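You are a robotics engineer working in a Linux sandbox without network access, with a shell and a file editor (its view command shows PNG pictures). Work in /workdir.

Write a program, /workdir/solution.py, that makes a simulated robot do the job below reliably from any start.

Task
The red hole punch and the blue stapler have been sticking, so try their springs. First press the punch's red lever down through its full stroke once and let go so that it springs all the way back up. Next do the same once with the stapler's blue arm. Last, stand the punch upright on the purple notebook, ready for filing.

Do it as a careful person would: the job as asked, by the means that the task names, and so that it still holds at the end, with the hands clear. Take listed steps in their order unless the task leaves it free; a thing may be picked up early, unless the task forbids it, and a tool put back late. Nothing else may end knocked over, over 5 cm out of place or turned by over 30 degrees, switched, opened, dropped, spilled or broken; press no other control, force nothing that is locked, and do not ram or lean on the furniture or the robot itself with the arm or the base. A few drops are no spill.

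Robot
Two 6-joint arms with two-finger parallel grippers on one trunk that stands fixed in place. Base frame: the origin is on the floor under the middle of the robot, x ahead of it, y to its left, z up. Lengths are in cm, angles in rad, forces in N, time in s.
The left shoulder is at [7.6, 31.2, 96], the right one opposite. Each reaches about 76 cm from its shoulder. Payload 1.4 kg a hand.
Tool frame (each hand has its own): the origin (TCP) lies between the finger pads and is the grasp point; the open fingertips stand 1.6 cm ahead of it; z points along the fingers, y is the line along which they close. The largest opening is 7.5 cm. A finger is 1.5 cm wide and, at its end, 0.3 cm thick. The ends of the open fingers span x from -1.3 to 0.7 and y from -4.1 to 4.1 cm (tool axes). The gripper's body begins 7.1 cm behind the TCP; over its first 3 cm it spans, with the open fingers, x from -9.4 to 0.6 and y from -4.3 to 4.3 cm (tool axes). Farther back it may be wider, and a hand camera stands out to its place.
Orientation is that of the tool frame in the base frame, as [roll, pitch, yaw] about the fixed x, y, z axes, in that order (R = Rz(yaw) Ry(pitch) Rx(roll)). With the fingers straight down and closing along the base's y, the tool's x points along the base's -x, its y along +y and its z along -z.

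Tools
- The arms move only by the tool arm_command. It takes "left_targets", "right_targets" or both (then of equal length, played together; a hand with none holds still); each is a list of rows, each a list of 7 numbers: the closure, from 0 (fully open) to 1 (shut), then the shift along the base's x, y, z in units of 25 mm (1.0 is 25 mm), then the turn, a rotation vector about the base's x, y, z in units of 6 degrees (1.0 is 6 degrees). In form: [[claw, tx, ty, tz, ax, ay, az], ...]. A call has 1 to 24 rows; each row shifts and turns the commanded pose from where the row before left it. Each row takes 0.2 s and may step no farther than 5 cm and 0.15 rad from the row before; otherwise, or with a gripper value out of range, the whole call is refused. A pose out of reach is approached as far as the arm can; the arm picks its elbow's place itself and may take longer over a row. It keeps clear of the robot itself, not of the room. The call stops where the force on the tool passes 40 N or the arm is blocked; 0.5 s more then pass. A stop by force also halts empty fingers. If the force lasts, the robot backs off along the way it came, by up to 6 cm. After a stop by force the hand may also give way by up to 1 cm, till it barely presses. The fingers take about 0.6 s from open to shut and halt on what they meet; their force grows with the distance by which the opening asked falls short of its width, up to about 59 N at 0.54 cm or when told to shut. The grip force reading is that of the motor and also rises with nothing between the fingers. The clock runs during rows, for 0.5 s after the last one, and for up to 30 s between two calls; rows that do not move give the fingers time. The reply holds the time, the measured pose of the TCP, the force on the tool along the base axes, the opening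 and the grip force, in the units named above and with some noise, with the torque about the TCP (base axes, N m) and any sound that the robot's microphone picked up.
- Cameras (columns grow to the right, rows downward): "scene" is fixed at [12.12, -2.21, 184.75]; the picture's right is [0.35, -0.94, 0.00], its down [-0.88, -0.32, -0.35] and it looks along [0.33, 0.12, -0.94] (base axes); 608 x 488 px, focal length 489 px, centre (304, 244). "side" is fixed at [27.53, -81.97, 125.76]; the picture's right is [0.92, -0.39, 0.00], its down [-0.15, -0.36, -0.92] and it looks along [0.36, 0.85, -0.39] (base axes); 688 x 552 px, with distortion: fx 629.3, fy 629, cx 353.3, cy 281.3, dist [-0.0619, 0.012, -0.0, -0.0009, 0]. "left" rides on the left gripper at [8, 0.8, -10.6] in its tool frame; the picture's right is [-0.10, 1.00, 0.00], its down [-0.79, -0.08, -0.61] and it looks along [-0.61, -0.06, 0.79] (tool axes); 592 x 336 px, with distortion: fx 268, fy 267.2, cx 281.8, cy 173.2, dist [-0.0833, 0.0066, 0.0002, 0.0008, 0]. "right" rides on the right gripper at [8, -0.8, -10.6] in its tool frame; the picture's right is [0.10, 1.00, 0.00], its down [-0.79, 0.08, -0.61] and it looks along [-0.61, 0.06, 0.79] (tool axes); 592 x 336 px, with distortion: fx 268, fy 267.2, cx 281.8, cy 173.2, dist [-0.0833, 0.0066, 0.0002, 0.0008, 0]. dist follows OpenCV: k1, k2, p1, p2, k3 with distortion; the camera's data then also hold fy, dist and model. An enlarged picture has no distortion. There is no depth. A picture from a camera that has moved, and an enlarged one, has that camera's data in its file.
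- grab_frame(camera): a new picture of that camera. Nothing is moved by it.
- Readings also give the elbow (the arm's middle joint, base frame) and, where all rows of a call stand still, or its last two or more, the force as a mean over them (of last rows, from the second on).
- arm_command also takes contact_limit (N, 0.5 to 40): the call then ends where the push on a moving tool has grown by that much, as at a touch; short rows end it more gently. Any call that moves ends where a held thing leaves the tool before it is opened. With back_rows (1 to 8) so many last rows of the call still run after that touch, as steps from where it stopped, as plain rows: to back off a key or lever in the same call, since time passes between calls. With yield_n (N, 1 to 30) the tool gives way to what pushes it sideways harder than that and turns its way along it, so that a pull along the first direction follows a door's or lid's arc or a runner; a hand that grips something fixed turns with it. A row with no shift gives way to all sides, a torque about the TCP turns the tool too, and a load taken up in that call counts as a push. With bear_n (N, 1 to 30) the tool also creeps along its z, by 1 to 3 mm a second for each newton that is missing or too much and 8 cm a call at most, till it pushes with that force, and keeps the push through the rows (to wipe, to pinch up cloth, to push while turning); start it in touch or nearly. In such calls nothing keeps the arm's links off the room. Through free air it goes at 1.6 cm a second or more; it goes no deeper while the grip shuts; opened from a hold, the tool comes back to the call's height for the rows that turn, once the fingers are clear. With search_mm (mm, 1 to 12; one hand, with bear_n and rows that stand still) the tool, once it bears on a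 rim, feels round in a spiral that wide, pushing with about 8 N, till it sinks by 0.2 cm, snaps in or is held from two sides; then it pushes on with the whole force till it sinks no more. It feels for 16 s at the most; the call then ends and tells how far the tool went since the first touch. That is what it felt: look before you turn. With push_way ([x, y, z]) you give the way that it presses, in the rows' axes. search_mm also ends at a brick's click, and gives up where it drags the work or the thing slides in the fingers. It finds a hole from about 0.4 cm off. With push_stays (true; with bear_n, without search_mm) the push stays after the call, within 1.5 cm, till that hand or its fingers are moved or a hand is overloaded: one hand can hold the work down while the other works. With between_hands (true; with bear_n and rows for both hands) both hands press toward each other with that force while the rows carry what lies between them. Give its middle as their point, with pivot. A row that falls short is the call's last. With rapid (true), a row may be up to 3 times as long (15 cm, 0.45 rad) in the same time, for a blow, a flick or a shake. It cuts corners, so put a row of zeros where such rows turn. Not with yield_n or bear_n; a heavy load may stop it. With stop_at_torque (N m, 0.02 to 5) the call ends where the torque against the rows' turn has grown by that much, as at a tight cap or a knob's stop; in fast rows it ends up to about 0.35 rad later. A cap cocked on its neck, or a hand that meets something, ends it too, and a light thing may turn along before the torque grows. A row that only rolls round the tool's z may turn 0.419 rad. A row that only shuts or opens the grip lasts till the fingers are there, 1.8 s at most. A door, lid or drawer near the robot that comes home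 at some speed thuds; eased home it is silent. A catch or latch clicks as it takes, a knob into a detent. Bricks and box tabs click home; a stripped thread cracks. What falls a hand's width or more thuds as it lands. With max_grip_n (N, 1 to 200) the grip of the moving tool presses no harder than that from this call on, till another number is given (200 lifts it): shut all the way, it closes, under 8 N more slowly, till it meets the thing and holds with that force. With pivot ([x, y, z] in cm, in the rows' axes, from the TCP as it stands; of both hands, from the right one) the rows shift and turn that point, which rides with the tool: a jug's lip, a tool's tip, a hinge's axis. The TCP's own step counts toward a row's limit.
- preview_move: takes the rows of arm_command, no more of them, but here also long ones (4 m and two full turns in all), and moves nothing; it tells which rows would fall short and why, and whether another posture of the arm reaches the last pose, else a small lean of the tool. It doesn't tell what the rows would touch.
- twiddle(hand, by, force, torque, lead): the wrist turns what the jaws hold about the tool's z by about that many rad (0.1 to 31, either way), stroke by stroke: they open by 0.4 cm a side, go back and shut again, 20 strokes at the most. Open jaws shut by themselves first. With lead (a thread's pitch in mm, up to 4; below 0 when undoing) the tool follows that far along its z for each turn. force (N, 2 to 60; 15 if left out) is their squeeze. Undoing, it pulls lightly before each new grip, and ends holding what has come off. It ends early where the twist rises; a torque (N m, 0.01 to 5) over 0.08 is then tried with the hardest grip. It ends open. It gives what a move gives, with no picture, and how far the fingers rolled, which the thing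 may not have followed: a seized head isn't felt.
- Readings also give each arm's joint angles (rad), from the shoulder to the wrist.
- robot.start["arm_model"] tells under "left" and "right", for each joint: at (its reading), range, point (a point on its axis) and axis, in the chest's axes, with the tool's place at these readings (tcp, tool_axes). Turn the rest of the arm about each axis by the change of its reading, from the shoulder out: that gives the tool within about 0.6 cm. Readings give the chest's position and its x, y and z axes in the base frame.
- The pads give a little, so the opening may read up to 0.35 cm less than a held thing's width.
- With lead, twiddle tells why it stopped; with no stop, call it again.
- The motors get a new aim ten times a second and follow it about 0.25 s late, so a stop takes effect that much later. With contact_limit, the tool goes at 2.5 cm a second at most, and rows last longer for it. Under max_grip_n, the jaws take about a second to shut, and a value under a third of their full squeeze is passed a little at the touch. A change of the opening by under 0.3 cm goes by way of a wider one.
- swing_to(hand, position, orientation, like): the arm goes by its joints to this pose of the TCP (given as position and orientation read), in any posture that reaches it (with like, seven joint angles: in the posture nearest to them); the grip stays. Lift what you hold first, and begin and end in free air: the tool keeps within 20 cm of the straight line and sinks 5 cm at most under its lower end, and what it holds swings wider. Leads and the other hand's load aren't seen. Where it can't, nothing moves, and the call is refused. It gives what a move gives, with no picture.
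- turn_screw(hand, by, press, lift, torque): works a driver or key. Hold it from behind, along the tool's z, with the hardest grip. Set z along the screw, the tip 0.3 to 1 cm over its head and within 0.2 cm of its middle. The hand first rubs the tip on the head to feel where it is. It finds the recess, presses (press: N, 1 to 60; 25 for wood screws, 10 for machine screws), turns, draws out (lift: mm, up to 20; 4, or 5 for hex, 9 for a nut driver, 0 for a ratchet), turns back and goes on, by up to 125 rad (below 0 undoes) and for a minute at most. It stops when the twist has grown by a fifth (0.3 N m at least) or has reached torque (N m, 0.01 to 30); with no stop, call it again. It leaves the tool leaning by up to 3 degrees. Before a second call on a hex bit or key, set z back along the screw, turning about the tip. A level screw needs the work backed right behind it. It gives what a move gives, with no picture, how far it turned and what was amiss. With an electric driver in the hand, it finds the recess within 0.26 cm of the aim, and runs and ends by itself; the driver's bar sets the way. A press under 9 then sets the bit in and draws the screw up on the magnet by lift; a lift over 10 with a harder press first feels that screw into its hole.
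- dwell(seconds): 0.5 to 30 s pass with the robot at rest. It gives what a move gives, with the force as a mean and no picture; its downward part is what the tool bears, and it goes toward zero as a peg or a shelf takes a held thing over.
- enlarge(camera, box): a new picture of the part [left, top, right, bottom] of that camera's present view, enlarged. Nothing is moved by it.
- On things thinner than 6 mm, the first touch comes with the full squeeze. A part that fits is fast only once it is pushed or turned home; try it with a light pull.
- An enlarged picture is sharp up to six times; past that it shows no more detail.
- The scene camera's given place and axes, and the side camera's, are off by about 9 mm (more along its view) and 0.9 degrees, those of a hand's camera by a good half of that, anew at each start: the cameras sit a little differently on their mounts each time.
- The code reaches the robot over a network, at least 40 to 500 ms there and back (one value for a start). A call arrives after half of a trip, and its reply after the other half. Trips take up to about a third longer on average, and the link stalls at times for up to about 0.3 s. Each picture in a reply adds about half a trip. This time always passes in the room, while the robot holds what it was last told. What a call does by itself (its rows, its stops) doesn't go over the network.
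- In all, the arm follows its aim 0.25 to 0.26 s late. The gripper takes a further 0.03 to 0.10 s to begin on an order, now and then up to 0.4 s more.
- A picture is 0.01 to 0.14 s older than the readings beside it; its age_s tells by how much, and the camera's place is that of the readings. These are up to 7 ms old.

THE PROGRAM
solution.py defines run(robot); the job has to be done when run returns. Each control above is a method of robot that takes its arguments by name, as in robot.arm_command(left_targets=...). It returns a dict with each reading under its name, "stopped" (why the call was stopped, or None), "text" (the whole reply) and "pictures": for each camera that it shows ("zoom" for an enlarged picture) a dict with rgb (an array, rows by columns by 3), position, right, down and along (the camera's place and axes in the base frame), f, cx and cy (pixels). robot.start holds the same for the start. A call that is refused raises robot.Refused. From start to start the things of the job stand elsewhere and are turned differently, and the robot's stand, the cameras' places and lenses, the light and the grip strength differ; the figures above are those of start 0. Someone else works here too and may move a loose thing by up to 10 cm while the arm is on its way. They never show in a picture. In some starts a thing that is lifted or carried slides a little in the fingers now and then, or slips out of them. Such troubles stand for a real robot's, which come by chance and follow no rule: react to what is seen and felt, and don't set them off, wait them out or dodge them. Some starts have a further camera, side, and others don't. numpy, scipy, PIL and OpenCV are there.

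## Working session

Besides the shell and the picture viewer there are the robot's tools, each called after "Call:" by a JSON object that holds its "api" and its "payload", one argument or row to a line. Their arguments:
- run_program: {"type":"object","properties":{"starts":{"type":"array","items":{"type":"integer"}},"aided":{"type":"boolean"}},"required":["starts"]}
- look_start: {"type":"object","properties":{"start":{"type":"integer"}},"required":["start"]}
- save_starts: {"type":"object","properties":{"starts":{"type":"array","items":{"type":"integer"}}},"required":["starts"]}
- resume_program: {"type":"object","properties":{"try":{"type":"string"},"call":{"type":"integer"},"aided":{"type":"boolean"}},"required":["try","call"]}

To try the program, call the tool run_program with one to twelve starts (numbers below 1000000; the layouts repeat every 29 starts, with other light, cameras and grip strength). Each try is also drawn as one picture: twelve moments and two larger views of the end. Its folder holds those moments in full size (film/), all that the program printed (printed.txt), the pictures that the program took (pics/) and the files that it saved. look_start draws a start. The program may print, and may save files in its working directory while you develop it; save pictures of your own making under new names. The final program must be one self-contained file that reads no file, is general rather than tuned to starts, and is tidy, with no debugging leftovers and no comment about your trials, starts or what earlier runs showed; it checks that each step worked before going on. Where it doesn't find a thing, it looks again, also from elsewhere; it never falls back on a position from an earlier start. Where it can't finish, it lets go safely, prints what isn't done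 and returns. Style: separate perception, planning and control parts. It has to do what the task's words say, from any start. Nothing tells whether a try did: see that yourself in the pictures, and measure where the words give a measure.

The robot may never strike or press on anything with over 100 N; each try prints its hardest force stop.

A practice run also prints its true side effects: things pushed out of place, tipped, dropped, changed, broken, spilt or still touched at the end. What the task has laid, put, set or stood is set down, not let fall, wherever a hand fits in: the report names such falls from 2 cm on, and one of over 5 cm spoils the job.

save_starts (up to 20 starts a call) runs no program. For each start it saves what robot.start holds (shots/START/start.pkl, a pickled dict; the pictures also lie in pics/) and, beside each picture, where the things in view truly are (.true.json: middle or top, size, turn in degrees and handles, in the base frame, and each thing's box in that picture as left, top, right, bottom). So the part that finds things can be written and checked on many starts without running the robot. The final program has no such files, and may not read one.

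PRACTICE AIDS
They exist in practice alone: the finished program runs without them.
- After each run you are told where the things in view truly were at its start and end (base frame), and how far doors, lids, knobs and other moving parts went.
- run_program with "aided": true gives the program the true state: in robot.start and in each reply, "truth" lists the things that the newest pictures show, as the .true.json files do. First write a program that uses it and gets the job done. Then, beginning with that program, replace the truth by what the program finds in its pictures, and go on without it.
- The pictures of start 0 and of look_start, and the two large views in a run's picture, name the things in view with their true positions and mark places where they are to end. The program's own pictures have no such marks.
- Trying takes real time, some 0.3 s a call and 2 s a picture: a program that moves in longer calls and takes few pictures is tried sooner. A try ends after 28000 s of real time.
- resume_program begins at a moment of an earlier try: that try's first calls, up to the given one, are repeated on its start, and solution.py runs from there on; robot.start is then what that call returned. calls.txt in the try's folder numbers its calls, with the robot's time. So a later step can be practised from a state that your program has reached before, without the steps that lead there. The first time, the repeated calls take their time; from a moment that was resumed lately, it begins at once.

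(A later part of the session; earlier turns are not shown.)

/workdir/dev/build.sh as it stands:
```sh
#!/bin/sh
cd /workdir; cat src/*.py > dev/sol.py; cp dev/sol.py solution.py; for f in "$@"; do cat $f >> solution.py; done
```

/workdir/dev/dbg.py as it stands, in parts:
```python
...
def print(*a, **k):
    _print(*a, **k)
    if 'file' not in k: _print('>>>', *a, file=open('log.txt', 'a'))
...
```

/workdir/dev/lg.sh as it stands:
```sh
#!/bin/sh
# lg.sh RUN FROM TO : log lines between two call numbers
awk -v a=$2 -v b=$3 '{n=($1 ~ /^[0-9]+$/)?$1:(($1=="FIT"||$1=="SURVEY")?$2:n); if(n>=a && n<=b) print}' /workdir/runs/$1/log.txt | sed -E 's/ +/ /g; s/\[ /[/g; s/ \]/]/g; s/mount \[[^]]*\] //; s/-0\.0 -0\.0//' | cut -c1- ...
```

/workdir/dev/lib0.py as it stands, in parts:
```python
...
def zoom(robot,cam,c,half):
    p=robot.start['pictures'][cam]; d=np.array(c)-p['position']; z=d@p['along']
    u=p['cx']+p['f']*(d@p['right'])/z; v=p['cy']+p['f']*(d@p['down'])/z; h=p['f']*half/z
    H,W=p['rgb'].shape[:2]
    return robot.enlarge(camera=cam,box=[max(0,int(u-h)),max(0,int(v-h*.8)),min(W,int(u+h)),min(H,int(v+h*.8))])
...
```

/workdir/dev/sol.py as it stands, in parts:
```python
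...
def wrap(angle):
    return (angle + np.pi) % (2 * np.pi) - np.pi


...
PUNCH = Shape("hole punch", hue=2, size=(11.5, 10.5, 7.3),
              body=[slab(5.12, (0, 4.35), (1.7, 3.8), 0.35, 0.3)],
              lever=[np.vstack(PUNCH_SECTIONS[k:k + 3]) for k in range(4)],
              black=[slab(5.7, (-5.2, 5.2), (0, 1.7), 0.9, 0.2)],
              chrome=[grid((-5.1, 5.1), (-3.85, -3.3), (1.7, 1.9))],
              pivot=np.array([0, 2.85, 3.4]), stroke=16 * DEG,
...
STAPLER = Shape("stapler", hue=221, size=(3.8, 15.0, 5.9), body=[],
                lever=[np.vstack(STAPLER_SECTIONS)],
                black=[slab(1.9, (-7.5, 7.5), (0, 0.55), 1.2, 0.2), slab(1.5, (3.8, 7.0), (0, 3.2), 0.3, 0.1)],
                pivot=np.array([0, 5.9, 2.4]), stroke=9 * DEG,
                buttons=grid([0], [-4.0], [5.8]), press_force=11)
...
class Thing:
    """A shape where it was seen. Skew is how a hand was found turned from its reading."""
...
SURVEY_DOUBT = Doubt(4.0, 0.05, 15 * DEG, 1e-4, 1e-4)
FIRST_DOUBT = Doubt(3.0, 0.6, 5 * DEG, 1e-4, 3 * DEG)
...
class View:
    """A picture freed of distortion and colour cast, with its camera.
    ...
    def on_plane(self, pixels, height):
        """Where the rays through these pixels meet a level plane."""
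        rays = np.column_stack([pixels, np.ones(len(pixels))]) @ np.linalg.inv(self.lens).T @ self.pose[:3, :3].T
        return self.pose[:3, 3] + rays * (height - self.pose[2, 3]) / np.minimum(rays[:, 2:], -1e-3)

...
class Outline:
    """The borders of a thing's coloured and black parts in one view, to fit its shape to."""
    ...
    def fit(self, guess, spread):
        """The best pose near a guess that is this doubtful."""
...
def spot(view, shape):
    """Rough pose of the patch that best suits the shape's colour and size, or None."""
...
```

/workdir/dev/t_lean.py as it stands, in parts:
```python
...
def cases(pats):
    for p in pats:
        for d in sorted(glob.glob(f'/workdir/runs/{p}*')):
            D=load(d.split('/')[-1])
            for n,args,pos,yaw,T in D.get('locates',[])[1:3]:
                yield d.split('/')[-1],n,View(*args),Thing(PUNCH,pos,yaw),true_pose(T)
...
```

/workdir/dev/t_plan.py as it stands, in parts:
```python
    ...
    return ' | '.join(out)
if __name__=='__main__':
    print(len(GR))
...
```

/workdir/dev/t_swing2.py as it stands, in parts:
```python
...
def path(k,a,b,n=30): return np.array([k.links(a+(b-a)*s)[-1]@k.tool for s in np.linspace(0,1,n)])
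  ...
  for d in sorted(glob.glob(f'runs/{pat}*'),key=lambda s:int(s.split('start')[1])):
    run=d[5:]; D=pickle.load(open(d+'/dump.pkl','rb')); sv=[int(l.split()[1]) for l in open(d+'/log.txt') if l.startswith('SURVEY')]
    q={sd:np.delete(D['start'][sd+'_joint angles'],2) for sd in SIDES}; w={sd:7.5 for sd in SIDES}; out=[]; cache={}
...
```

```bash
cd /workdir; sh dev/build.sh; python3 dev/sum.py 035; sh dev/lg.sh 035_start20 96 135 190 | grep -v "0. 0. -0.8"; sh dev/lg.sh 035_start16 13 30 190;  sh dev/lg.sh 035_start16 95 116 190 | grep -v "0. 0. -0.8"
```

```text
035_start16 left s65 0.00 x0 | P16.0@14.8N/16.7#24 | left s60 0.00 x0 | S9.0@6.0N/12.4#50 | right d-15/m0/u2.2 final [ 61.37 -26.5 81.32] yaw -90 h 16.2 | BLOCK#78 | new goal [ 59.26 -28.74 81.32] | BLOCK#81 | BLOCK#84 | >>> Done.
035_start20 left s55 0.00 x0 | >>> Trying again: the hole punch has been moved | left s55 0.00 x0 | P16.0@15.3N/16.1#43 | left s50 0.00 x0 | >>> Trying again: the left hand did not get where it was sent | left s65 0.00 x0 | S9.0@4.8N/12.0#87 | left d-59/m10/u2.2 final [ 62.36 -20.35 81.33] yaw -60 h 16.2 | tilt15#113 | >>> Done.
 96 l [0. 0. 2.77] -> [50.33 14.17 96.45] F [-2.6 0.3 -2.4] w 7.45 sl69 P[64.9, 31.8, 81.9] y-1 t0  
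 97 l swing -> [49.34 14.39 105.66] F [0.9 -0.3 -0.3] w 7.45 sl57 P[64.9, 31.8, 81.9] y-1 t0  
 98 l swing -> [22.21 52.33 103.04] F [4.4 3.3 2.2] w 7.45 sl74 P[64.9, 31.8, 81.9] y-1 t0  
SURVEY 100 hole punch [65.5 32.77 80.02] y0 m0.90; stapler [59.96 10.33 80.01] y88 m0.95; notebook [62.37 -21.85 80.03] y1 m0.97; off [-0.3 -3.03 0.] front [-0.01 47.68]
PLAN left d-59/m10/u2.2 final [62.36 -20.35 81.33] yaw -60 h 16.2
 101 l swing -> [56.05 27.26 106.75] F [-2.6 1. 2.5] w 7.45 sl8 P[64.9, 31.8, 81.9] y-1 t0  
 102 l swing -> [57.09 26.82 96.8] F [0.4 -1.4 -0.3] w 7.45 sl16 P[64.9, 31.8, 81.9] y-1 t0  
FIT 103 hole punch [66.13 32.58 78.52] yaw -0.4 ang 0.0 skew [0.59 -1.82 0.96] m 0.98 c 18 d [0.63 -0.19 -1.51] ERR [1.23 0.78 -1.48] 0.6
 104 l [0. 0. 0.] -> [57.08 26.79 96.76] F [0.3 -0.2 -0.] w 4.14 sl16 P[64.9, 31.8, 81.9] y-1 t0  
 105 l [0.53 -0.08 -10.83] -> [57.46 26.49 86.21] F [-3.7 2.1 4.5] w 4.14 sl18 P[64.9, 31.8, 81.9] y-1 t0  
FIT 106 hole punch [66.52 32.58 78.55] yaw 0.3 ang 0.0 skew [-0.06 -3.14 1.19] m 0.95 c 46 d [0.39 0. 0.03] ERR [1.62 0.78 -1.45] 1.3
 107 l [2.95 1.45 -0.55] -> [60.46 27.96 85.52] F [-3.5 -0.2 -0.2] w 4.14 sl19 P[64.9, 31.8, 81.9] y-1 t0  
FIT 108 hole punch [66.54 32.49 78.62] yaw 1.4 ang 0.0 skew [-0.36 -3.91 1.19] m 0.97 c 30 d [0.02 -0.09 0.07] ERR [1.64 0.69 -1.38] 2.4
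 109 l [3.31 1.71 -0.22] -> [63.78 29.63 85.38] F [-6.1 0.6 1.8] w 4.14 sl20 P[64.9, 31.8, 81.9] y-1 t0  
 110 l [0. 0. 0.] -> [64.19 29.8 86.14] F [-2.2 0.2 1.6] w 0.92 sl18 P[65.0, 31.8, 82.6] y-3 t6 (far_down 2 side -5)  
 111 l [0.4 0.39 6.69] -> [63.07 30.07 87.5] F [0. 0.5 -7.] w 0.92 sl25 P[63.3, 31.9, 83.4] y-5 t15 (far_down 3 side -14)  
 112 l [0. 0. 0.] -> [63.08 30.07 87.5] F [0.5 -0.5 -6.7] w 0.92 sl25 P[63.3, 31.9, 83.5] y-5 t15 (far_down 3 side -14)  
 113 l [0.69 -0.4 13.97] -> [64.77 30.04 100.73] F [-4.9 2.1 -4.7] w 0.92 sl11 P[65.7, 32.6, 97.3] y-1 t2 (far_down -1 side -1)  
 114 l [-1. -0.37 0.74] -> [64.07 29.59 102.39] F [5.3 -0.6 -6.4] w 0.92 sl9 P[65.2, 32.2, 99.0] y-1 t2 (far_down -2 side 1)  
 115 l [-5.52 -48.85 0.48] -> [58.13 -18.8 102.14] F [-12.6 14.6 -5.7] w 0.92 sl12 P[60.1, -19.8, 98.2] y-54 t4 (far_down 3 side -2)  
FIT 116 hole punch [61.62 -19.69 95.78] yaw -55.3 ang -0.0 skew [-3.02 -6.03 1.58] m 0.96 c 47 d [-0.32 0.17 0.18] ERR [1.52 0.11 -0.12] -1.3
FIT 116 notebook [62.59 -21.94 79.08] yaw 1.6 ang -0.0 skew [-1.57 -1.76 1.05] m 1.00 c 3 d [0.22 -0.09 -0.95] ERR [1.59 0.06 -0.92] 1.6
 117 l [1.03 -0.46 -10.39] -> [58.81 -19.4 91.95] F [0.2 -0.7 -1.4] w 0.92 sl8 P[60.9, -20.7, 88.2] y-54 t2 (far_down 1 side -1)  
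 126 l [-0.61 0.31 -3.28] -> [58.72 -19.5 86.8] F [3. -3.2 -1.3] w 0.92 sl7 P[61.0, -20.7, 83.3] y-55 t1 (far_down 0 side 1)  
 127 l [0. 0. 0.] -> [58.64 -19.56 86.76] F [-0.4 0.6 0.1] w 4.6 sl7 P[61.0, -20.7, 83.2] y-55 t0  
 128 l [0.08 0.06 -0.26] -> [58.75 -19.55 86.87] F [-3.7 4.4 3.3] w 4.6 sl7 P[61.0, -20.7, 83.2] y-55 t0  
 129 l [-5.26 3.82 3.25] -> [53.73 -15.54 88.9] F [4.1 -5. -3.4] w 4.6 sl8 P[61.0, -20.7, 83.2] y-55 t0  
 130 l [0. 0. 7.6] -> [53.68 -15.41 95.9] F [0.4 0.6 -3.1] w 4.6 sl8 P[61.0, -20.7, 83.2] y-55 t0  
 131 l swing -> [52.92 -14.23 109.09] F [-0.4 1.6 1.6] w 4.6 sl-4 P[61.0, -20.7, 83.2] y-55 t0  
 132 l swing -> [22.16 52.41 102.97] F [1.6 1.5 1.7] w 4.6 sl75 P[61.0, -20.7, 83.2] y-55 t0  
 133 l [0. 0. 0.] -> [22.11 52.2 102.92] F [2. 2.1 1.3] w 7.5 sl75 P[61.0, -20.7, 83.2] y-55 t0  
SURVEY 135 hole punch [62.16 -20.65 81.3] y-54 m0.94; stapler [60.13 10.14 80.01] y88 m0.95; notebook [62.45 -22.04 80.02] y0 m0.98; off [-0.2 -3.22 0.] front [-0.01 47.57]
>>> Done.
 13 l [-0.18 -0.56 -0.8] -> [58.47 19.25 90.81] F [2.1 -0.3 1.9] w 0.0 sl64 P[61.4, 21.0, 81.9] y-54 t0  
 14 l [-0.16 0.01 -0.8] -> [58. 19.25 89.24] F [5.9 -0.5 0.9] w 0.0 sl65 P[61.4, 21.0, 81.9] y-54 t0  
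 15 l [0.19 0.01 -0.8] -> [58.34 19.18 89.1] F [2.1 0. 2.6] w 0.0 sl64 P[61.4, 21.0, 81.9] y-54 t0  
 16 l [-0.06 0.06 -0.8] -> [58.32 19.22 88.64] F [4.1 -0.9 4.2] w 0.0 sl64 P[61.4, 21.0, 81.9] y-54 t0 0.1 -0.0 
FIT 17 hole punch [61.58 21.12 79.35] yaw -52.4 ang 0.0 skew [0.6 0.05 0.52] m 0.96 c 27 d [0.11 0.06 -0.03] ERR [0.18 0.12 -0.65] 1.6
 18 l [-1.34 0.3 -1.03] -> [58.25 19.28 88.48] F [3.9 0. 4.1] w 0.0 sl64 P[61.4, 21.0, 81.9] y-54 t0 1.2 -0.0 
 19 l [-0.94 0.24 -1.34] -> [58.13 19.3 88.22] F [7.1 -1.5 6.4] w 0.0 sl64 P[61.4, 21.0, 81.9] y-54 t0 3.4 -0.0 
 20 l [-1.04 0.21 -1.38] -> [57.93 19.16 87.5] F [4.8 -1.6 7.6] w 0.0 sl65 P[61.4, 21.0, 81.9] y-54 t0 8.7 -0.0 
 21 l [-0.65 -0.04 -1.13] -> [57.77 19.03 87.08] F [-3.6 0.8 8.1] w 0.0 sl64 P[61.4, 21.0, 81.9] y-54 t0 11.5 -0.0 
 22 l [-0.57 -0.03 -0.82] -> [57.69 19.03 86.74] F [6.8 -1.9 10.8] w 0.0 sl64 P[61.4, 21.0, 81.9] y-54 t0 14.4 -0.0 
 23 l [-0.5 0.09 -0.74] -> [57.59 18.9 86.55] F [1.7 -0.6 11.5] w 0.0 sl64 P[61.4, 21.0, 81.9] y-54 t0 15.7 -0.0 
 24 l [-0.75 0.02 -1.1] -> [57.54 18.89 86.42] F [-3.2 0.9 14.8] w 0.0 sl64 P[61.4, 21.0, 81.9] y-54 t0 16.0 -0.0 
 25 l [-0.92 0.18 -1.06] -> [57.49 18.87 86.39] F [1.5 -0.5 16.7] w 0.0 sl64 P[61.4, 21.0, 81.9] y-54 t0 16.0 -0.0 
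FIT 26 hole punch [61.41 21.26 79.06] yaw -52.5 ang 16.0 skew [0.72 -1.01 0.61] m 0.93 c 45 d [-0.07 0.19 -0.33] ERR [0.01 0.26 -0.94] 1.5
FIT 26 hole punch [61.45 21.29 79.17] yaw -51.9 ang 17.3 skew [1.35 -1.41 0.51] m 0.94 c 38 d [-0.02 0.23 -0.21] ERR [0.05 0.29 -0.83] 2.1
 27 l [6.79 -0.54 13.45] -> [58.45 19.46 93.16] F [5.5 -1.6 2.6] w 0.0 sl64 P[61.4, 21.0, 81.9] y-54 t0  
 28 l [-6.57 3.39 1.17] -> [52.08 23.04 93.38] F [8.4 -2.4 1.2] w 0.0 sl66 P[61.4, 21.0, 81.9] y-54 t0  
 29 l [0. 0. 0.] -> [52.03 23.05 93.31] F [-2.1 0.1 -0.8] w 7.49 sl66 P[61.4, 21.0, 81.9] y-54 t0  
FIT 30 hole punch [61.82 21.48 79.22] yaw -52.4 ang 1.1 skew [1.29 -0.59 0.21] m 0.97 c 27 d [0.35 0.42 -0.16] ERR [0.42 0.48 -0.78] 1.6
FIT 30 hole punch [61.9 21.57 79.32] yaw -52.2 ang 1.7 skew [1.62 -1.03 0.33] m 0.97 c 30 d [0.43 0.51 -0.06] ERR [0.5 0.57 -0.68] 1.8
SURVEY 96 hole punch [61.95 -29.79 81.3] y-99 m0.94; stapler [59.39 5.71 80.01] y91 m0.94; notebook [61.33 -26.34 80.02] y0 m0.97; off [-0.09 -0.13 0.] front [0. 46.4]
>>> Done.
```

```bash
cd /workdir; sh dev/lg.sh 035_start16 58 93 200 | grep -v "0. 0. -0.8"; echo; sh dev/lg.sh 035_start20 52 70 190
```

```text
FIT 58 stapler [59.43 5.57 79.51] yaw -87.0 ang -0.3 skew [1.67 -0.31 1.21] m 0.96 c 28 d [0.19 0.57 -0.16] ERR [0.43 0.57 -0.49] 3.0
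FIT 58 stapler [59.44 5.55 79.66] yaw -87.2 ang 0.0 skew [1.45 -0.69 1.14] m 0.96 c 33 d [0.2 0.54 -0.01] ERR [0.44 0.55 -0.34] 2.8
 59 l [0. 0. 3.63] -> [49.59 10.03 96.26] F [-0.1 -0. -2.2] w 7.49 sl61 P[61.4, 21.0, 81.9] y-54 t0  
 60 l swing -> [48.6 10.42 105.89] F [5.1 -1.9 3.2] w 7.49 sl49 P[61.4, 21.0, 81.9] y-54 t0  
 61 l swing -> [22.24 52.3 102.95] F [2.3 1.2 -1.1] w 7.49 sl75 P[61.4, 21.0, 81.9] y-54 t0  
SURVEY 63 hole punch [61.82 21.66 80.03] y-54 m0.96; stapler [59.61 5.51 80.01] y91 m0.94; notebook [61.37 -26.5 80.02] y180 m0.98; off [0.12 -0.33 0.] front [0. 46.4]
PLAN right d-15/m0/u2.2 final [61.37 -26.5 81.32] yaw -90 h 16.2
 64 r swing -> [51.88 17.43 111.09] F [-7.5 -7.8 -0.2] w 7.5 sl2 P[61.4, 21.0, 81.9] y-54 t0  
 65 r swing -> [53.02 18.79 96.4] F [-0.5 -1.7 0.5] w 7.5 sl13 P[61.4, 21.0, 81.9] y-54 t0  
FIT 66 hole punch [59.83 22.11 83.36] yaw -56.0 ang 0.0 skew [-3.33 6.5 0.77] m 0.95 c 52 d [-1.99 0.45 3.33] ERR [-1.57 1.11 3.36] -2.0
 67 r [0. 0. 0.] -> [53.04 18.77 96.42] F [-1.9 -2.1 -0.9] w 4.2 sl13 P[61.4, 21.0, 81.9] y-54 t0  
 68 r [-1.8 0.61 -5.1] -> [51.65 19.43 92.82] F [0.2 -0.1 2.4] w 4.2 sl4 P[61.4, 21.0, 81.9] y-54 t0  
 69 r [-0.41 -0.05 -1.5] -> [51.24 19.28 91.32] F [1.7 0.7 1.3] w 4.2 sl5 P[61.4, 21.0, 81.9] y-54 t0  
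FIT 70 hole punch [59.31 21.59 83.66] yaw -53.0 ang 0.0 skew [-5.47 3.8 0.22] m 0.94 c 72 d [-0.52 -0.52 0.3] ERR [-2.09 0.59 3.66] 1.0
 71 r [2.09 0.11 -0.29] -> [52.85 19.43 90.74] F [-4.5 -4.2 0.8] w 4.2 sl7 P[61.4, 21.0, 81.9] y-54 t0  
 72 r [0.48 -0.04 0.29] -> [53.39 19.35 91.25] F [-5.1 -4.6 2.6] w 4.2 sl7 P[61.4, 21.0, 81.9] y-54 t0  
FIT 73 hole punch [59.6 21.22 83.64] yaw -52.9 ang 0.0 skew [-6.12 4.36 0.59] m 0.94 c 66 d [0.29 -0.38 -0.01] ERR [-1.8 0.22 3.64] 1.1
 74 r [3.68 1.03 -1.06] -> [57.24 20.47 90.15] F [-8.7 -8.5 3.8] w 4.2 sl6 P[61.4, 21.0, 81.9] y-54 t0  
 75 r [0. 0. 0.] -> [57.23 20.43 89.95] F [-4.9 -4.3 2.2] w 0.91 sl6 P[61.4, 21.1, 82.0] y-54 t1 (far_down -1 side -1) 1.0 -0.0 
 76 r [0. 0. 5.] -> [57.18 20.33 90.62] F [5.5 6.6 -5.3] w 0.91 sl10 P[60.9, 20.6, 82.2] y-54 t3 (far_down 2 side 0)  
 77 r [0. 0. 0.] -> [57.15 20.31 90.61] F [5.7 6.3 -5.2] w 0.91 sl10 P[60.9, 20.5, 82.2] y-54 t3 (far_down 2 side 0)  
 78 r [-0.08 0.07 15.88] -> [56.79 20.15 98.86] F [1.1 1.1 -0.1] w 0.91 sl17 P[60.0, 19.4, 90.4] y-54 t11 (far_down 11 side 2)  ): the arm was blocked; the commanded pose is now the measured
 79 r [2.05 -45.8 4.01] -> [58.84 -25.15 101.75] F [8.5 0.3 -6.1] w 0.91 sl12 P[62.8, -25.7, 93.0] y-93 t6 (far_down 3 side -5)  
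FIT 80 hole punch [61.55 -26.13 95.5] yaw -90.5 ang -0.0 skew [-4.42 2.76 2.35] m 0.94 c 49 d [0.19 -0.07 0.3] ERR [-1.25 -0.43 5.2] 2.5
FIT 80 notebook [59.26 -28.74 83.98] yaw -178.6 ang -0.0 skew [-2.81 8.56 0.84] m 1.00 c 10 d [-2.1 -2.24 3.96] ERR [-1.74 -1.74 3.98] -178.6
PLAN new goal [59.26 -28.74 81.32]
 81 r [-1.92 -2.31 0.] -> [56.28 -27.8 98.25] F [0.2 -0.8 -1.4] w 0.91 sl17 P[59.4, -28.9, 89.7] y-101 t9 (far_down 9 side -1)  ): the arm was blocked; the commanded pose is now the measured
FIT 82 hole punch [58.84 -29.14 91.93] yaw -98.9 ang -0.0 skew [-2.7 -2.07 2.24] m 0.95 c 41 d [0.22 -0.06 0.23] ERR [-0.56 -0.24 5.03] 2.1
FIT 82 notebook [60.59 -31.09 81.29] yaw -178.1 ang -0.0 skew [-2.81 5.28 0.96] m 1.00 c 4 d [1.32 -2.35 1.27] ERR [-0.41 -4.09 1.29] -178.1
 83 r [1.77 -1.9 -4.34] -> [57.81 -29.48 93.] F [-5.7 0.5 1.4] w 0.91 sl11 P[61.7, -30.0, 84.5] y-101 t4 (far_down 4 side -3)  
 87 r [0.09 -0.03 0.74] -> [57.87 -29.45 91.66] F [-0.3 0.2 2.3] w 0.91 sl10 P[62.0, -30.1, 83.5] y-100 t3 (far_down 2 side -2)  
 88 r [0. 0. 0.] -> [57.87 -29.48 91.63] F [-0.2 0.5 1.2] w 4.55 sl10 P[62.0, -30.1, 83.2] y-100 t0  
 89 r [0. 0.03 -0.27] -> [57.88 -29.47 91.46] F [0. 0.6 1.1] w 4.55 sl10 P[62.0, -30.1, 83.2] y-100 t0  
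 90 r [-5.85 2.63 3.53] -> [52.26 -26.89 94.3] F [5.2 -0.4 -6.] w 4.55 sl10 P[62.0, -30.1, 83.2] y-100 t0  
 91 r [0. 0. 2.2] -> [51.95 -26.85 96.3] F [0.2 -1.3 -2.8] w 4.55 sl10 P[62.0, -30.1, 83.2] y-100 t0  
 92 r swing -> [51.16 -26.98 105.17] F [3.7 1.1 -3.] w 4.55 sl1 P[62.0, -30.1, 83.2] y-100 t0  
 93 r swing -> [21.85 -51.97 102.92] F [-1.1 3.6 -2.7] w 4.55 sl75 P[62.0, -30.1, 83.2] y-100 t0  

 52 l swing -> [22.35 52.23 103.02] F [-0.1 -0.4 1.4] w 7.5 sl75 P[64.9, 31.8, 81.9] y-1 t0  
SURVEY 54 hole punch [65.61 32.32 80.01] y-1 m0.91; stapler [60. 9.85 80.01] y89 m0.96; notebook [62.38 -22.33 80.03] y1 m0.98; off [-0.3 -3.52 0.] front [-0.01 47.68]
PLAN left slope 50 y_z 0.00 x0
 55 l swing -> [48.16 13.94 101.77] F [-0.3 0.6 1.9] w 7.5 sl37 P[64.9, 31.8, 81.9] y-1 t0  
 56 l swing -> [48.38 13.89 92.47] F [3.8 -2.5 2.3] w 7.5 sl50 P[64.9, 31.8, 81.9] y-1 t0  
FIT 57 stapler [62.99 10.73 80.] yaw 93.8 ang 0.0 skew [5.09 -12.98 0.64] m 0.93 c 63 d [3. 0.88 -0.01] ERR [3.99 0.73 -0.] -176.2
 58 l [0. 0. 0.] -> [48.36 13.86 92.42] F [-1.8 0.5 0.7] w 0.0 sl50 P[64.9, 31.8, 81.9] y-1 t0  
 59 l [17.09 -2.33 -1.89] -> [62.06 11.95 89.34] F [3.8 -2.1 -0.6] w 0.0 sl60 P[64.9, 31.8, 81.9] y-1 t0  
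 60 l [3.39 -0.42 1.19] -> [61.83 12.02 88.33] F [5.4 -2.2 -1.9] w 0.0 sl61 P[64.9, 31.8, 81.9] y-1 t0  
 61 l [3.62 -0.49 2.2] -> [62.64 11.83 89.94] F [0.8 -1.1 0.4] w 0.0 sl58 P[64.9, 31.8, 81.9] y-1 t0  
 62 l [2.81 -0.3 0.59] -> [62.71 11.8 90.16] F [2.7 -1.1 0.7] w 0.0 sl58 P[64.9, 31.8, 81.9] y-1 t0  
 63 l [2.74 -0.27 0.37] -> [62.61 11.83 89.95] F [2.5 -1. -0.7] w 0.0 sl58 P[64.9, 31.8, 81.9] y-1 t0  
 64 l [2.84 -0.3 0.58] -> [62.81 11.83 91.23] F [-5.3 1.4 1.1] w 0.0 sl57 P[64.9, 31.8, 81.9] y-1 t0  
>>> Trying again: the left hand did not get where it was sent
 65 l [0. 0. 5.27] -> [62.68 11.87 92.49] F [-4.3 0.5 2.] w 0.0 sl56 P[64.9, 31.8, 81.9] y-1 t0  
 66 l [0. 0. 4.01] -> [61.94 12.06 91.98] F [-4.3 1.4 0.4] w 0.0 sl58 P[64.9, 31.8, 81.9] y-1 t0  
 67 l [0. 0. 4.52] -> [62.08 12.05 92.1] F [-3.8 0.7 0.8] w 0.0 sl57 P[64.9, 31.8, 81.9] y-1 t0  
 68 l [0. 0. 4.4] -> [61.94 12.11 92.71] F [-3.1 0.2 1.5] w 0.0 sl57 P[64.9, 31.8, 81.9] y-1 t0  
 69 l swing -> [61.68 12.17 104.78] F [-0.1 0.2 -0.9] w 0.0 sl45 P[64.9, 31.8, 81.9] y-1 t0  
 70 l swing -> [22.26 52.3 103.02] F [1.7 0.7 1.9] w 0.0 sl74 P[64.9, 31.8, 81.9] y-1 t0  
```

```bash
cd /workdir; cat > dev/t_off.py <<'EOF'
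import sys,re,glob,numpy as np
np.set_printoptions(precision=1,suppress=True,linewidth=200,sign=' ',floatmode='fixed')
def v(s): return np.array(s.split(),float)
for pat in sys.argv[1:]:
  for d in sorted(glob.glob(f'/workdir/runs/{pat}*'),key=lambda s:int(s.split('start')[1])):
    L=open(d+'/log.txt').read().splitlines(); fits=[]; plan=None
    for l in L+['SURVEY']:
        if l.startswith('PLAN') and 'final' in l: plan=l.split()[1:3]; fits=[]
        m=re.match(r'FIT (\d+) (hole punch|notebook) \[(.*?)\].*skew \[(.*?)\] m (\S+).* d \[(.*?)\] ERR \[(.*?)\]',l)
        if m and plan: fits.append((int(m[1]),m[2],v(m[3]),v(m[4]),float(m[5]),v(m[6]),v(m[7])))
        if l.startswith('SURVEY') and plan:
            nb=[i for i,f in enumerate(fits) if f[1]=='notebook']
            if nb:
                i=nb[0]; pk,held,b=fits[i-2],fits[i-1],fits[i]
                print(d.split('/')[-1][:12].ljust(12),plan[0][0],'pick',pk[6],'sk',pk[3],'| held',held[6]-[0,0,0],'| book',b[6],'sk',b[3],'rel',(b[6]-held[6])[:2])
            plan=None
EOF
python3 dev/t_off.py 027 028 029 030 032 033 035
```

```text
027_start87  r pick [ 0.4  0.2  0.8] sk [ 2.2  1.4  1.0] | held [ 0.6  0.3  0.8] | book [ 0.6  1.0 -0.3] sk [ 4.1  1.2  1.5] rel [ 0.0  0.7]
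027_start88  l pick [-0.5  0.5  0.0] sk [ 3.5  1.3 -0.8] | held [-0.3  0.1  1.4] | book [-1.2 -0.7  0.9] sk [ 5.2 -2.2 -0.7] rel [-1.0 -0.9]
027_start90  l pick [-0.1 -0.0  1.0] sk [-1.4  3.0  0.1] | held [-1.2 -0.8  3.8] | book [ 0.3  1.6  0.5] sk [ 3.7  3.3 -0.1] rel [ 1.6  2.4]
027_start91  r pick [ 0.6  0.3 -0.5] sk [ 0.6 -2.7  1.4] | held [ 1.2  0.6 -0.5] | book [ 1.3  0.1 -0.6] sk [ 0.7 -2.4  0.9] rel [ 0.1 -0.4]
027_start92  l pick [ 0.2  0.5  0.5] sk [ 6.4  0.2  1.1] | held [-0.2  0.1  1.5] | book [ 0.1  1.1 -0.2] sk [ 6.8  0.1  2.1] rel [ 0.4  1.1]
027_start95  r pick [-0.2  0.3  0.8] sk [ 1.6  0.1  1.3] | held [-0.5  0.3  0.2] | book [-0.4  0.2  0.2] sk [ 1.5 -1.6  2.1] rel [ 0.1 -0.1]
027_start97  l pick [ 0.3  0.3 -0.4] sk [ 2.7  0.1  0.6] | held [ 0.3  0.5  1.1] | book [-0.0  0.7  0.0] sk [ 2.7  0.1  0.6] rel [-0.4  0.2]
027_start100 r pick [-0.3  0.4  0.7] sk [ 1.4  1.0  1.2] | held [-0.5  0.5  0.7] | book [-0.8 -0.1  0.4] sk [ 1.6 -0.2  1.6] rel [-0.3 -0.6]
027_start101 l pick [ 0.6  0.3 -0.3] sk [-0.7 -0.6  0.3] | held [ 0.8 -0.3  1.3] | book [ 0.2 -0.6  0.4] sk [-0.7  0.7 -0.0] rel [-0.6 -0.3]
030_start117 l pick [-0.5  0.4  0.1] sk [ 3.3  1.0 -0.7] | held [-0.3  0.6  1.0] | book [-1.3 -0.8  0.9] sk [ 5.4 -1.2 -0.7] rel [-0.9 -1.4]
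030_start119 l pick [-0.2  0.0  1.0] sk [-1.0  3.4  1.0] | held [-1.3 -0.8  3.7] | book [ 0.8  1.5  0.5] sk [ 2.8  3.1  0.7] rel [ 2.1  2.3]
030_start119 l pick [-0.7 -0.4  2.4] sk [ 2.5  1.0  0.7] | held [-0.3 -1.0  3.0] | book [ 0.6  1.1  0.3] sk [ 2.1  1.1  0.4] rel [ 0.9  2.1]
030_start123 r pick [-0.1  0.2  0.3] sk [-3.5  0.6  0.3] | held [ 0.2  0.1  0.6] | book [ 0.9 -0.1  0.1] sk [-2.7  1.4  0.7] rel [ 0.8 -0.2]
030_start124 l pick [-0.1  0.2  0.2] sk [ 1.0  0.1  0.8] | held [ 0.3 -0.4  1.0] | book [ 0.1 -0.1  0.7] sk [ 1.9 -0.5  0.3] rel [-0.3  0.3]
030_start126 l pick [ 0.3 -0.0 -0.4] sk [ 2.9 -0.1  0.0] | held [ 0.4  0.3  1.0] | book [ 0.9  0.5  0.4] sk [ 4.4 -0.0 -0.2] rel [ 0.6  0.2]
030_start128 l pick [ 0.5  0.3  0.6] sk [ 1.8  2.4  0.2] | held [-1.1 -0.7  3.0] | book [ 0.0  0.7  0.1] sk [ 2.6  2.9 -0.4] rel [ 1.1  1.3]
030_start129 r pick [-0.3  0.4  0.8] sk [ 1.0  0.4  1.7] | held [-0.2  0.4  0.7] | book [-0.1 -0.2  0.4] sk [ 1.2 -1.2  2.0] rel [ 0.1 -0.6]
032_start175 r pick [-0.1  0.5  0.7] sk [-0.1  0.7  1.6] | held [-0.1  0.2  0.6] | book [-0.2  0.4  0.1] sk [ 0.8  0.0  1.9] rel [-0.1  0.2]
032_start176 l pick [ 0.8 -0.5 -0.8] sk [-0.3 -1.1  0.8] | held [ 0.9 -0.9  1.8] | book [ 0.6  0.4  0.1] sk [ 0.0 -0.9  0.4] rel [-0.3  1.3]
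032_start177 l pick [-0.3 -0.1  1.0] sk [-1.9  0.8  1.3] | held [-0.5 -1.4  3.7] | book [-0.9 -0.6  2.5] sk [ 2.4  2.7  1.0] rel [-0.4  0.8]
032_start179 l pick [-0.0  0.4  0.5] sk [ 5.1  1.4  0.6] | held [-0.0  0.1  1.8] | book [ 0.4  0.4 -0.1] sk [ 5.7  1.3  0.8] rel [ 0.4  0.4]
032_start181 r pick [-0.2  0.3  0.3] sk [-3.0  0.7  0.3] | held [-0.1  0.2  0.4] | book [ 0.3 -0.2  0.2] sk [-2.3  1.9  0.4] rel [ 0.4 -0.4]
032_start182 l pick [-0.2  0.3  0.2] sk [ 0.0  0.6  0.9] | held [-0.2 -0.1  1.2] | book [-0.3 -0.2  0.6] sk [ 1.9  1.0  0.6] rel [-0.0 -0.1]
032_start184 r pick [-0.2  0.3  0.7] sk [-0.7  0.4  1.0] | held [ 0.5 -0.1  0.4] | book [ 0.4  0.1  0.3] sk [ 0.4  0.2  0.8] rel [-0.1  0.2]
032_start186 l pick [ 0.5  0.6  0.7] sk [ 1.8  2.0  1.0] | held [-1.2 -1.2  3.7] | book [-0.0  1.2 -0.0] sk [ 1.8  2.0  1.0] rel [ 1.2  2.4]
033_start147 l pick [ 1.1  0.0 -0.9] sk [-1.2 -1.3  2.1] | held [ 0.9 -0.4  0.2] | book [ 0.8 -0.3 -0.2] sk [-1.2  0.6  1.6] rel [-0.2  0.1]
033_start149 r pick [ 1.0 -0.3 -0.2] sk [-1.0 -2.1  1.5] | held [ 1.1 -0.3 -0.2] | book [ 1.4 -0.1 -0.5] sk [ 0.5 -2.0  1.2] rel [ 0.2  0.1]
033_start157 l pick [ 0.4  0.0  0.5] sk [ 1.2  1.3  1.1] | held [-0.5 -0.6  2.7] | book [-0.6  0.3  1.1] sk [ 4.0  2.1  1.3] rel [-0.1  0.9]
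033_start175 r pick [-0.2  0.6  0.7] sk [-0.1  1.0  1.4] | held [-0.3  0.6  1.1] | book [-0.8  0.9 -0.4] sk [ 1.5  1.1  2.0] rel [-0.4  0.3]
033_start184 r pick [-0.1  0.1  0.7] sk [-2.6  0.0  1.0] | held [ 0.5 -0.5  0.2] | book [ 0.5 -0.0  0.0] sk [ 0.6  0.1  1.1] rel [-0.0  0.4]
033_start204 r pick [-0.5  0.3  0.8] sk [ 0.6  1.3  1.7] | held [-0.0  0.4  0.7] | book [-0.7  1.3  0.0] sk [ 2.8  1.1  2.0] rel [-0.6  0.9]
035_start16  r pick [-1.8  0.2  3.6] sk [-6.1  4.4  0.6] | held [-1.2 -0.4  5.2] | book [-1.7 -1.7  4.0] sk [-2.8  8.6  0.8] rel [-0.5 -1.3]
035_start20  l pick [ 1.6  0.7 -1.4] sk [-0.4 -3.9  1.2] | held [ 1.5  0.1 -0.1] | book [ 1.6  0.1 -0.9] sk [-1.6 -1.8  1.1] rel [ 0.1 -0.1]
```

```bash
cd /workdir; cat > dev/t_flip.py <<'EOF'
"""cost of the right and the flipped facing in enlarged pictures and first close looks"""
import sys,os; sys.path.insert(0,'dev')
from t_plan import *
from PIL import Image
from multiprocessing import Pool
def load(p):
    j=json.load(open(p+'.json')); j['rgb']=np.array(Image.open(p+'.png').convert('RGB')); return j
def one(d):
    out=[]
    zs=sorted(glob.glob(d+'/pics/*_zoom.png'))
    for z in zs:
        v=View(load(z[:-4])); c=v.on_plane(np.array([np.array(v.hidden.shape[::-1])/2]),83)[0]
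        r=spot(v,STAPLER)
        if r is None or np.linalg.norm((r.position-c)[:2])>3: continue
        o=Outline(v,STAPLER,r.position); f=[o.fit(replace(r,yaw=y),SURVEY_DOUBT) for y in (-np.pi/2,np.pi/2)]
        out.append(f"{f[0].cost:.0f}/{f[1].cost:.0f}"+('!!' if f[1].cost<f[0].cost else ''))
        break
    return d[5:]+' '+' '.join(out)
if __name__=='__main__':
    ds=[d for p in sys.argv[1:] for d in sorted(glob.glob(f'runs/{p}*'))]
    print('; '.join(Pool(2).map(one,ds)))
EOF
python3 dev/t_flip.py 025 026 027 030 032 034 035; ls runs/035_start20/pics | grep png | tr '\n' ' '
```

```text
025_start33 16/27; 025_start34 15/30; 025_start35 8/29; 025_start37 5/22; 025_start38 33/41; 025_start40 15/34; 025_start42 7/31; 025_start43 5/32; 026_start61 ; 026_start62 ; 026_start63 ; 026_start64 ; 026_start66 ; 026_start67 ; 026_start69 ; 026_start71 ; 027_start100 18/31; 027_start101 30/35; 027_start87 11/27; 027_start88 15/41; 027_start89 ; 027_start90 8/18; 027_start91 5/21; 027_start92 8/24; 027_start94 ; 027_start95 7/17; 027_start97 22/31; 027_start99 8/19; 030_start117 22/31; 030_start118 13/30; 030_start119 14/33; 030_start123 18/28; 030_start124 11/21; 030_start126 7/16; 030_start128 8/31; 030_start129 12/29; 032_start175 12/31; 032_start176 16/20; 032_start177 11/21; 032_start179 19/30; 032_start181 18/23; 032_start182 16/23; 032_start184 13/27; 032_start186 16/46; 034_start15 13/24; 034_start16 16/23; 034_start17 9/30; 034_start18 9/16; 034_start19 7/26; 034_start20 26/27; 034_start21 7/20; 035_start16 18/23; 035_start20 26/26!!
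000_left.png 000_right.png 000_scene.png 000_side.png 006_scene.png 007_zoom.png 011_left.png 015_left.png 019_left.png 027_scene.png 028_zoom.png 032_left.png 035_left.png 044_left.png 054_left.png 059_left.png 064_scene.png 065_zoom.png 069_left.png 087_scene.png 088_zoom.png 092_left.png 095_left.png 101_left.png 109_left.png 114_left.png 119_scene.png 120_zoom.png 124_left.png 127_left.png 129_left.png 139_left.png 160_scene.png 161_zoom.png 
```

```bash
cd /workdir; python3 - <<'EOF'
from PIL import Image
import glob
fs=['runs/035_start20/pics/065_zoom.png','runs/035_start20/pics/069_left.png','runs/035_start20/pics/092_left.png',sorted(glob.glob('runs/032_start176/pics/*zoom.png'))[1],sorted(glob.glob('runs/025_start38/pics/*zoom.png'))[1],sorted(glob.glob('runs/027_start101/pics/*zoom.png'))[1]]
W=Image.new('RGB',(1500,800))
for i,f in enumerate(fs):
    im=Image.open(f).convert('RGB'); print(im.size); im.thumbnail((500,400)); W.paste(im,(500*(i%3),400*(i//3)))
W.save('dev/m1.png')
EOF
```

```text
(608, 488)
(592, 336)
(592, 336)
(608, 488)
(608, 488)
(608, 488)
```

View /workdir/dev/m1.png

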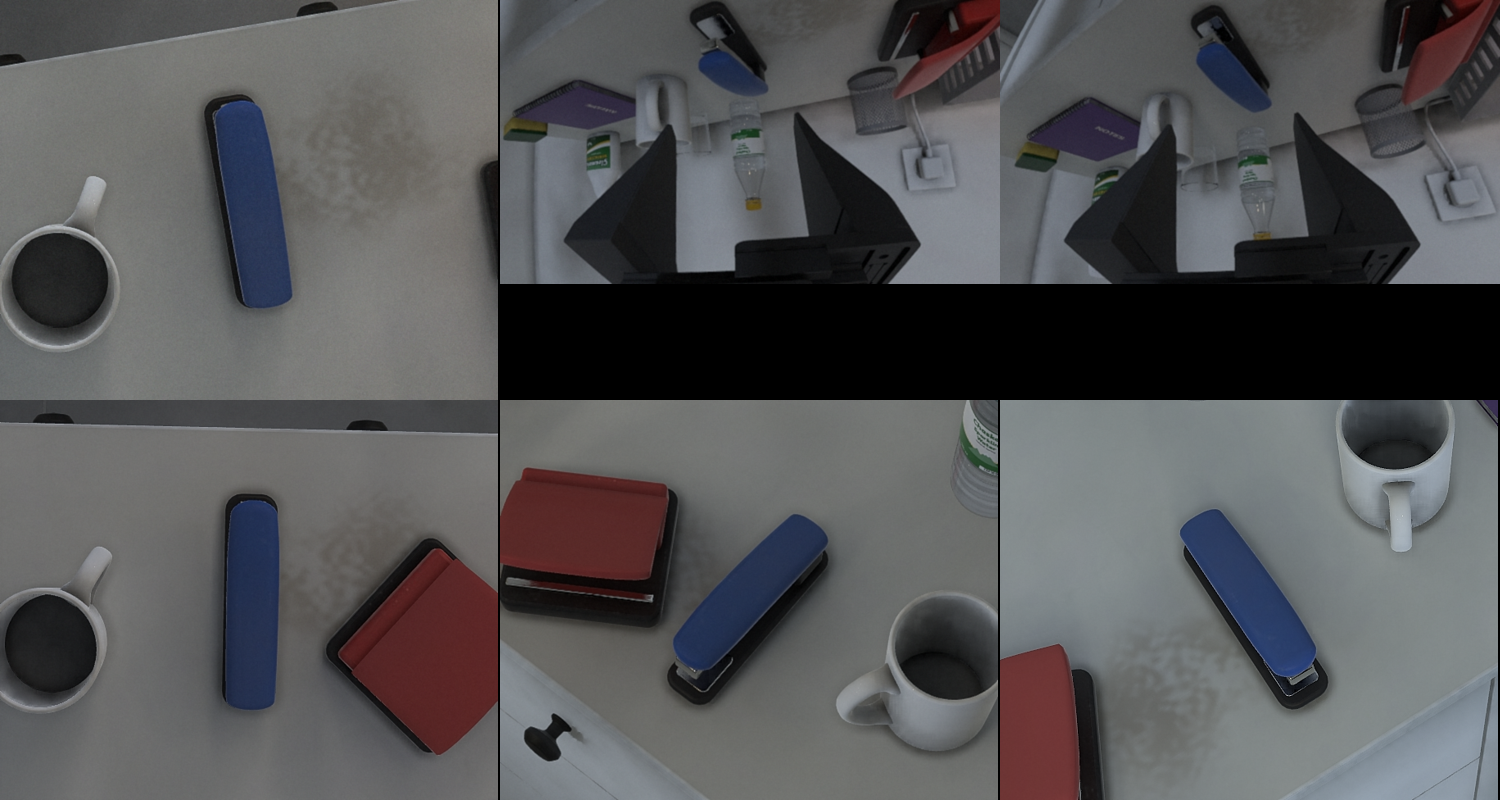

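```bash
cd /workdir; cat > dev/t_flip2.py <<'EOF'
"""cost of the right and the flipped facing in first close looks"""
import sys,os; sys.path.insert(0,'dev')
from t_plan import *
from multiprocessing import Pool
def one(d):
    D=pickle.load(open(d+'/dump.pkl','rb')); out=[]
    for f in D['fits']:
        if f['name']=='stapler' and f['spread'][0]==3.0:
            v=View(*D['views'][f['n']]); p,y,a,s=f['guess']; y=wrap(y) if y<0 else wrap(y+np.pi)
            o=Outline(v,STAPLER,p); r=[o.fit(Thing(STAPLER,p,y+k),FIRST_DOUBT) for k in (0,np.pi)]
            out.append(f"{r[0].cost:.0f}/{r[1].cost:.0f}"+('!!' if r[1].cost<r[0].cost+10 else ''))
    return d[5:].replace('_start','_')+' '+' '.join(out)
if __name__=='__main__':
    ds=[d for p in sys.argv[1:] for d in sorted(glob.glob(f'runs/{p}*'))]
    print('; '.join(Pool(2).map(one,ds)))
EOF
python3 dev/t_flip2.py 025 027 030 032 035
```

```text
025_33 19/54; 025_34 26/69; 025_35 26/52; 025_37 22/56; 025_38 20/69; 025_40 29/62; 025_42 23/55; 025_43 9/47; 027_100 21/65; 027_101 18/57; 027_87 27/59; 027_88 20/54; 027_89 ; 027_90 18/51; 027_91 20/56; 027_92 22/71; 027_94 ; 027_95 18/53; 027_97 26/57; 027_99 19/56; 030_117 20/54; 030_118 30/57; 030_119 18/52; 030_123 32/54; 030_124 20/54; 030_126 26/57; 030_128 20/59; 030_129 19/55; 032_175 20/57; 032_176 29/57; 032_177 21/54; 032_179 11/57; 032_181 31/52; 032_182 24/57; 032_184 27/56; 032_186 20/58; 035_16 25/52; 035_20 33/63 22/62
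```

```bash
cd /workdir; cat > dev/t_flip3.py <<'EOF'
"""margins of the punch's facing in survey pictures"""
import sys,os; sys.path.insert(0,'dev')
from t_flip import *
def one(d):
    out=[]
    for z in sorted(glob.glob(d+'/pics/*_zoom.png')):
        v=View(load(z[:-4])); c=v.on_plane(np.array([np.array(v.hidden.shape[::-1])/2]),83)[0]
        r=spot(v,PUNCH)
        if r is None or np.linalg.norm((r.position-c)[:2])>3: continue
        o=Outline(v,PUNCH,r.position); f=sorted(o.fit(replace(r,yaw=r.yaw+k*np.pi/2),SURVEY_DOUBT).cost for k in range(4))
        out.append(f"{f[0]:.0f}+{f[1]-f[0]:.0f}")
    return d[5:].replace('_start','_')+' '+' '.join(out)
if __name__=='__main__':
    ds=[d for p in sys.argv[1:] for d in sorted(glob.glob(f'runs/{p}*'))]
    print('; '.join(Pool(2).map(one,ds)))
EOF
python3 dev/t_flip3.py 025 030 032 034 035
```

```text
025_33 30+70 30+70 61+62; 025_34 24+79 24+79 47+70; 025_35 16+63 15+63 61+73; 025_37 7+46 7+45 7+45 34+89; 025_38 51+82 51+81 67+40; 025_40 22+78 23+77 49+45; 025_42 13+90 12+90 57+93; 025_43 13+90 13+90 44+87; 030_117 19+105 19+106; 030_118 12+92 12+92 12+92 12+91 12+92 12+91 12+92; 030_119 15+80 15+80 76+73 76+74 76+81; 030_123 64+36 62+36 23+33 52+53; 030_124 14+86 14+86 41+63; 030_126 10+47 10+46 44+49; 030_128 29+69 15+67 14+69 44+79; 030_129 24+66 22+66 79+37; 032_175 27+75 27+76 32+75 22+82; 032_176 20+66 20+66 56+42; 032_177 17+58 18+58 26+45; 032_179 16+58 17+57 33+38; 032_181 69+71 22+79 26+54 73+64; 032_182 19+51 20+49 76+27; 032_184 16+75 16+76 11+53 61+55; 032_186 27+46 29+34 28+34 47+70; 034_15 21+61 21+62 57+46; 034_16 29+31 41+13 41+12 60+51; 034_17 16+82 16+81 33+81; 034_18 59+59 59+59 14+65; 034_19 16+86 15+88 43+83; 034_20 37+54 37+54 47+49 65+8; 034_21 14+55 12+55 12+55 17+74 30+88; 035_16 29+32 28+31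 61+60; 035_20 37+54 70+28
```

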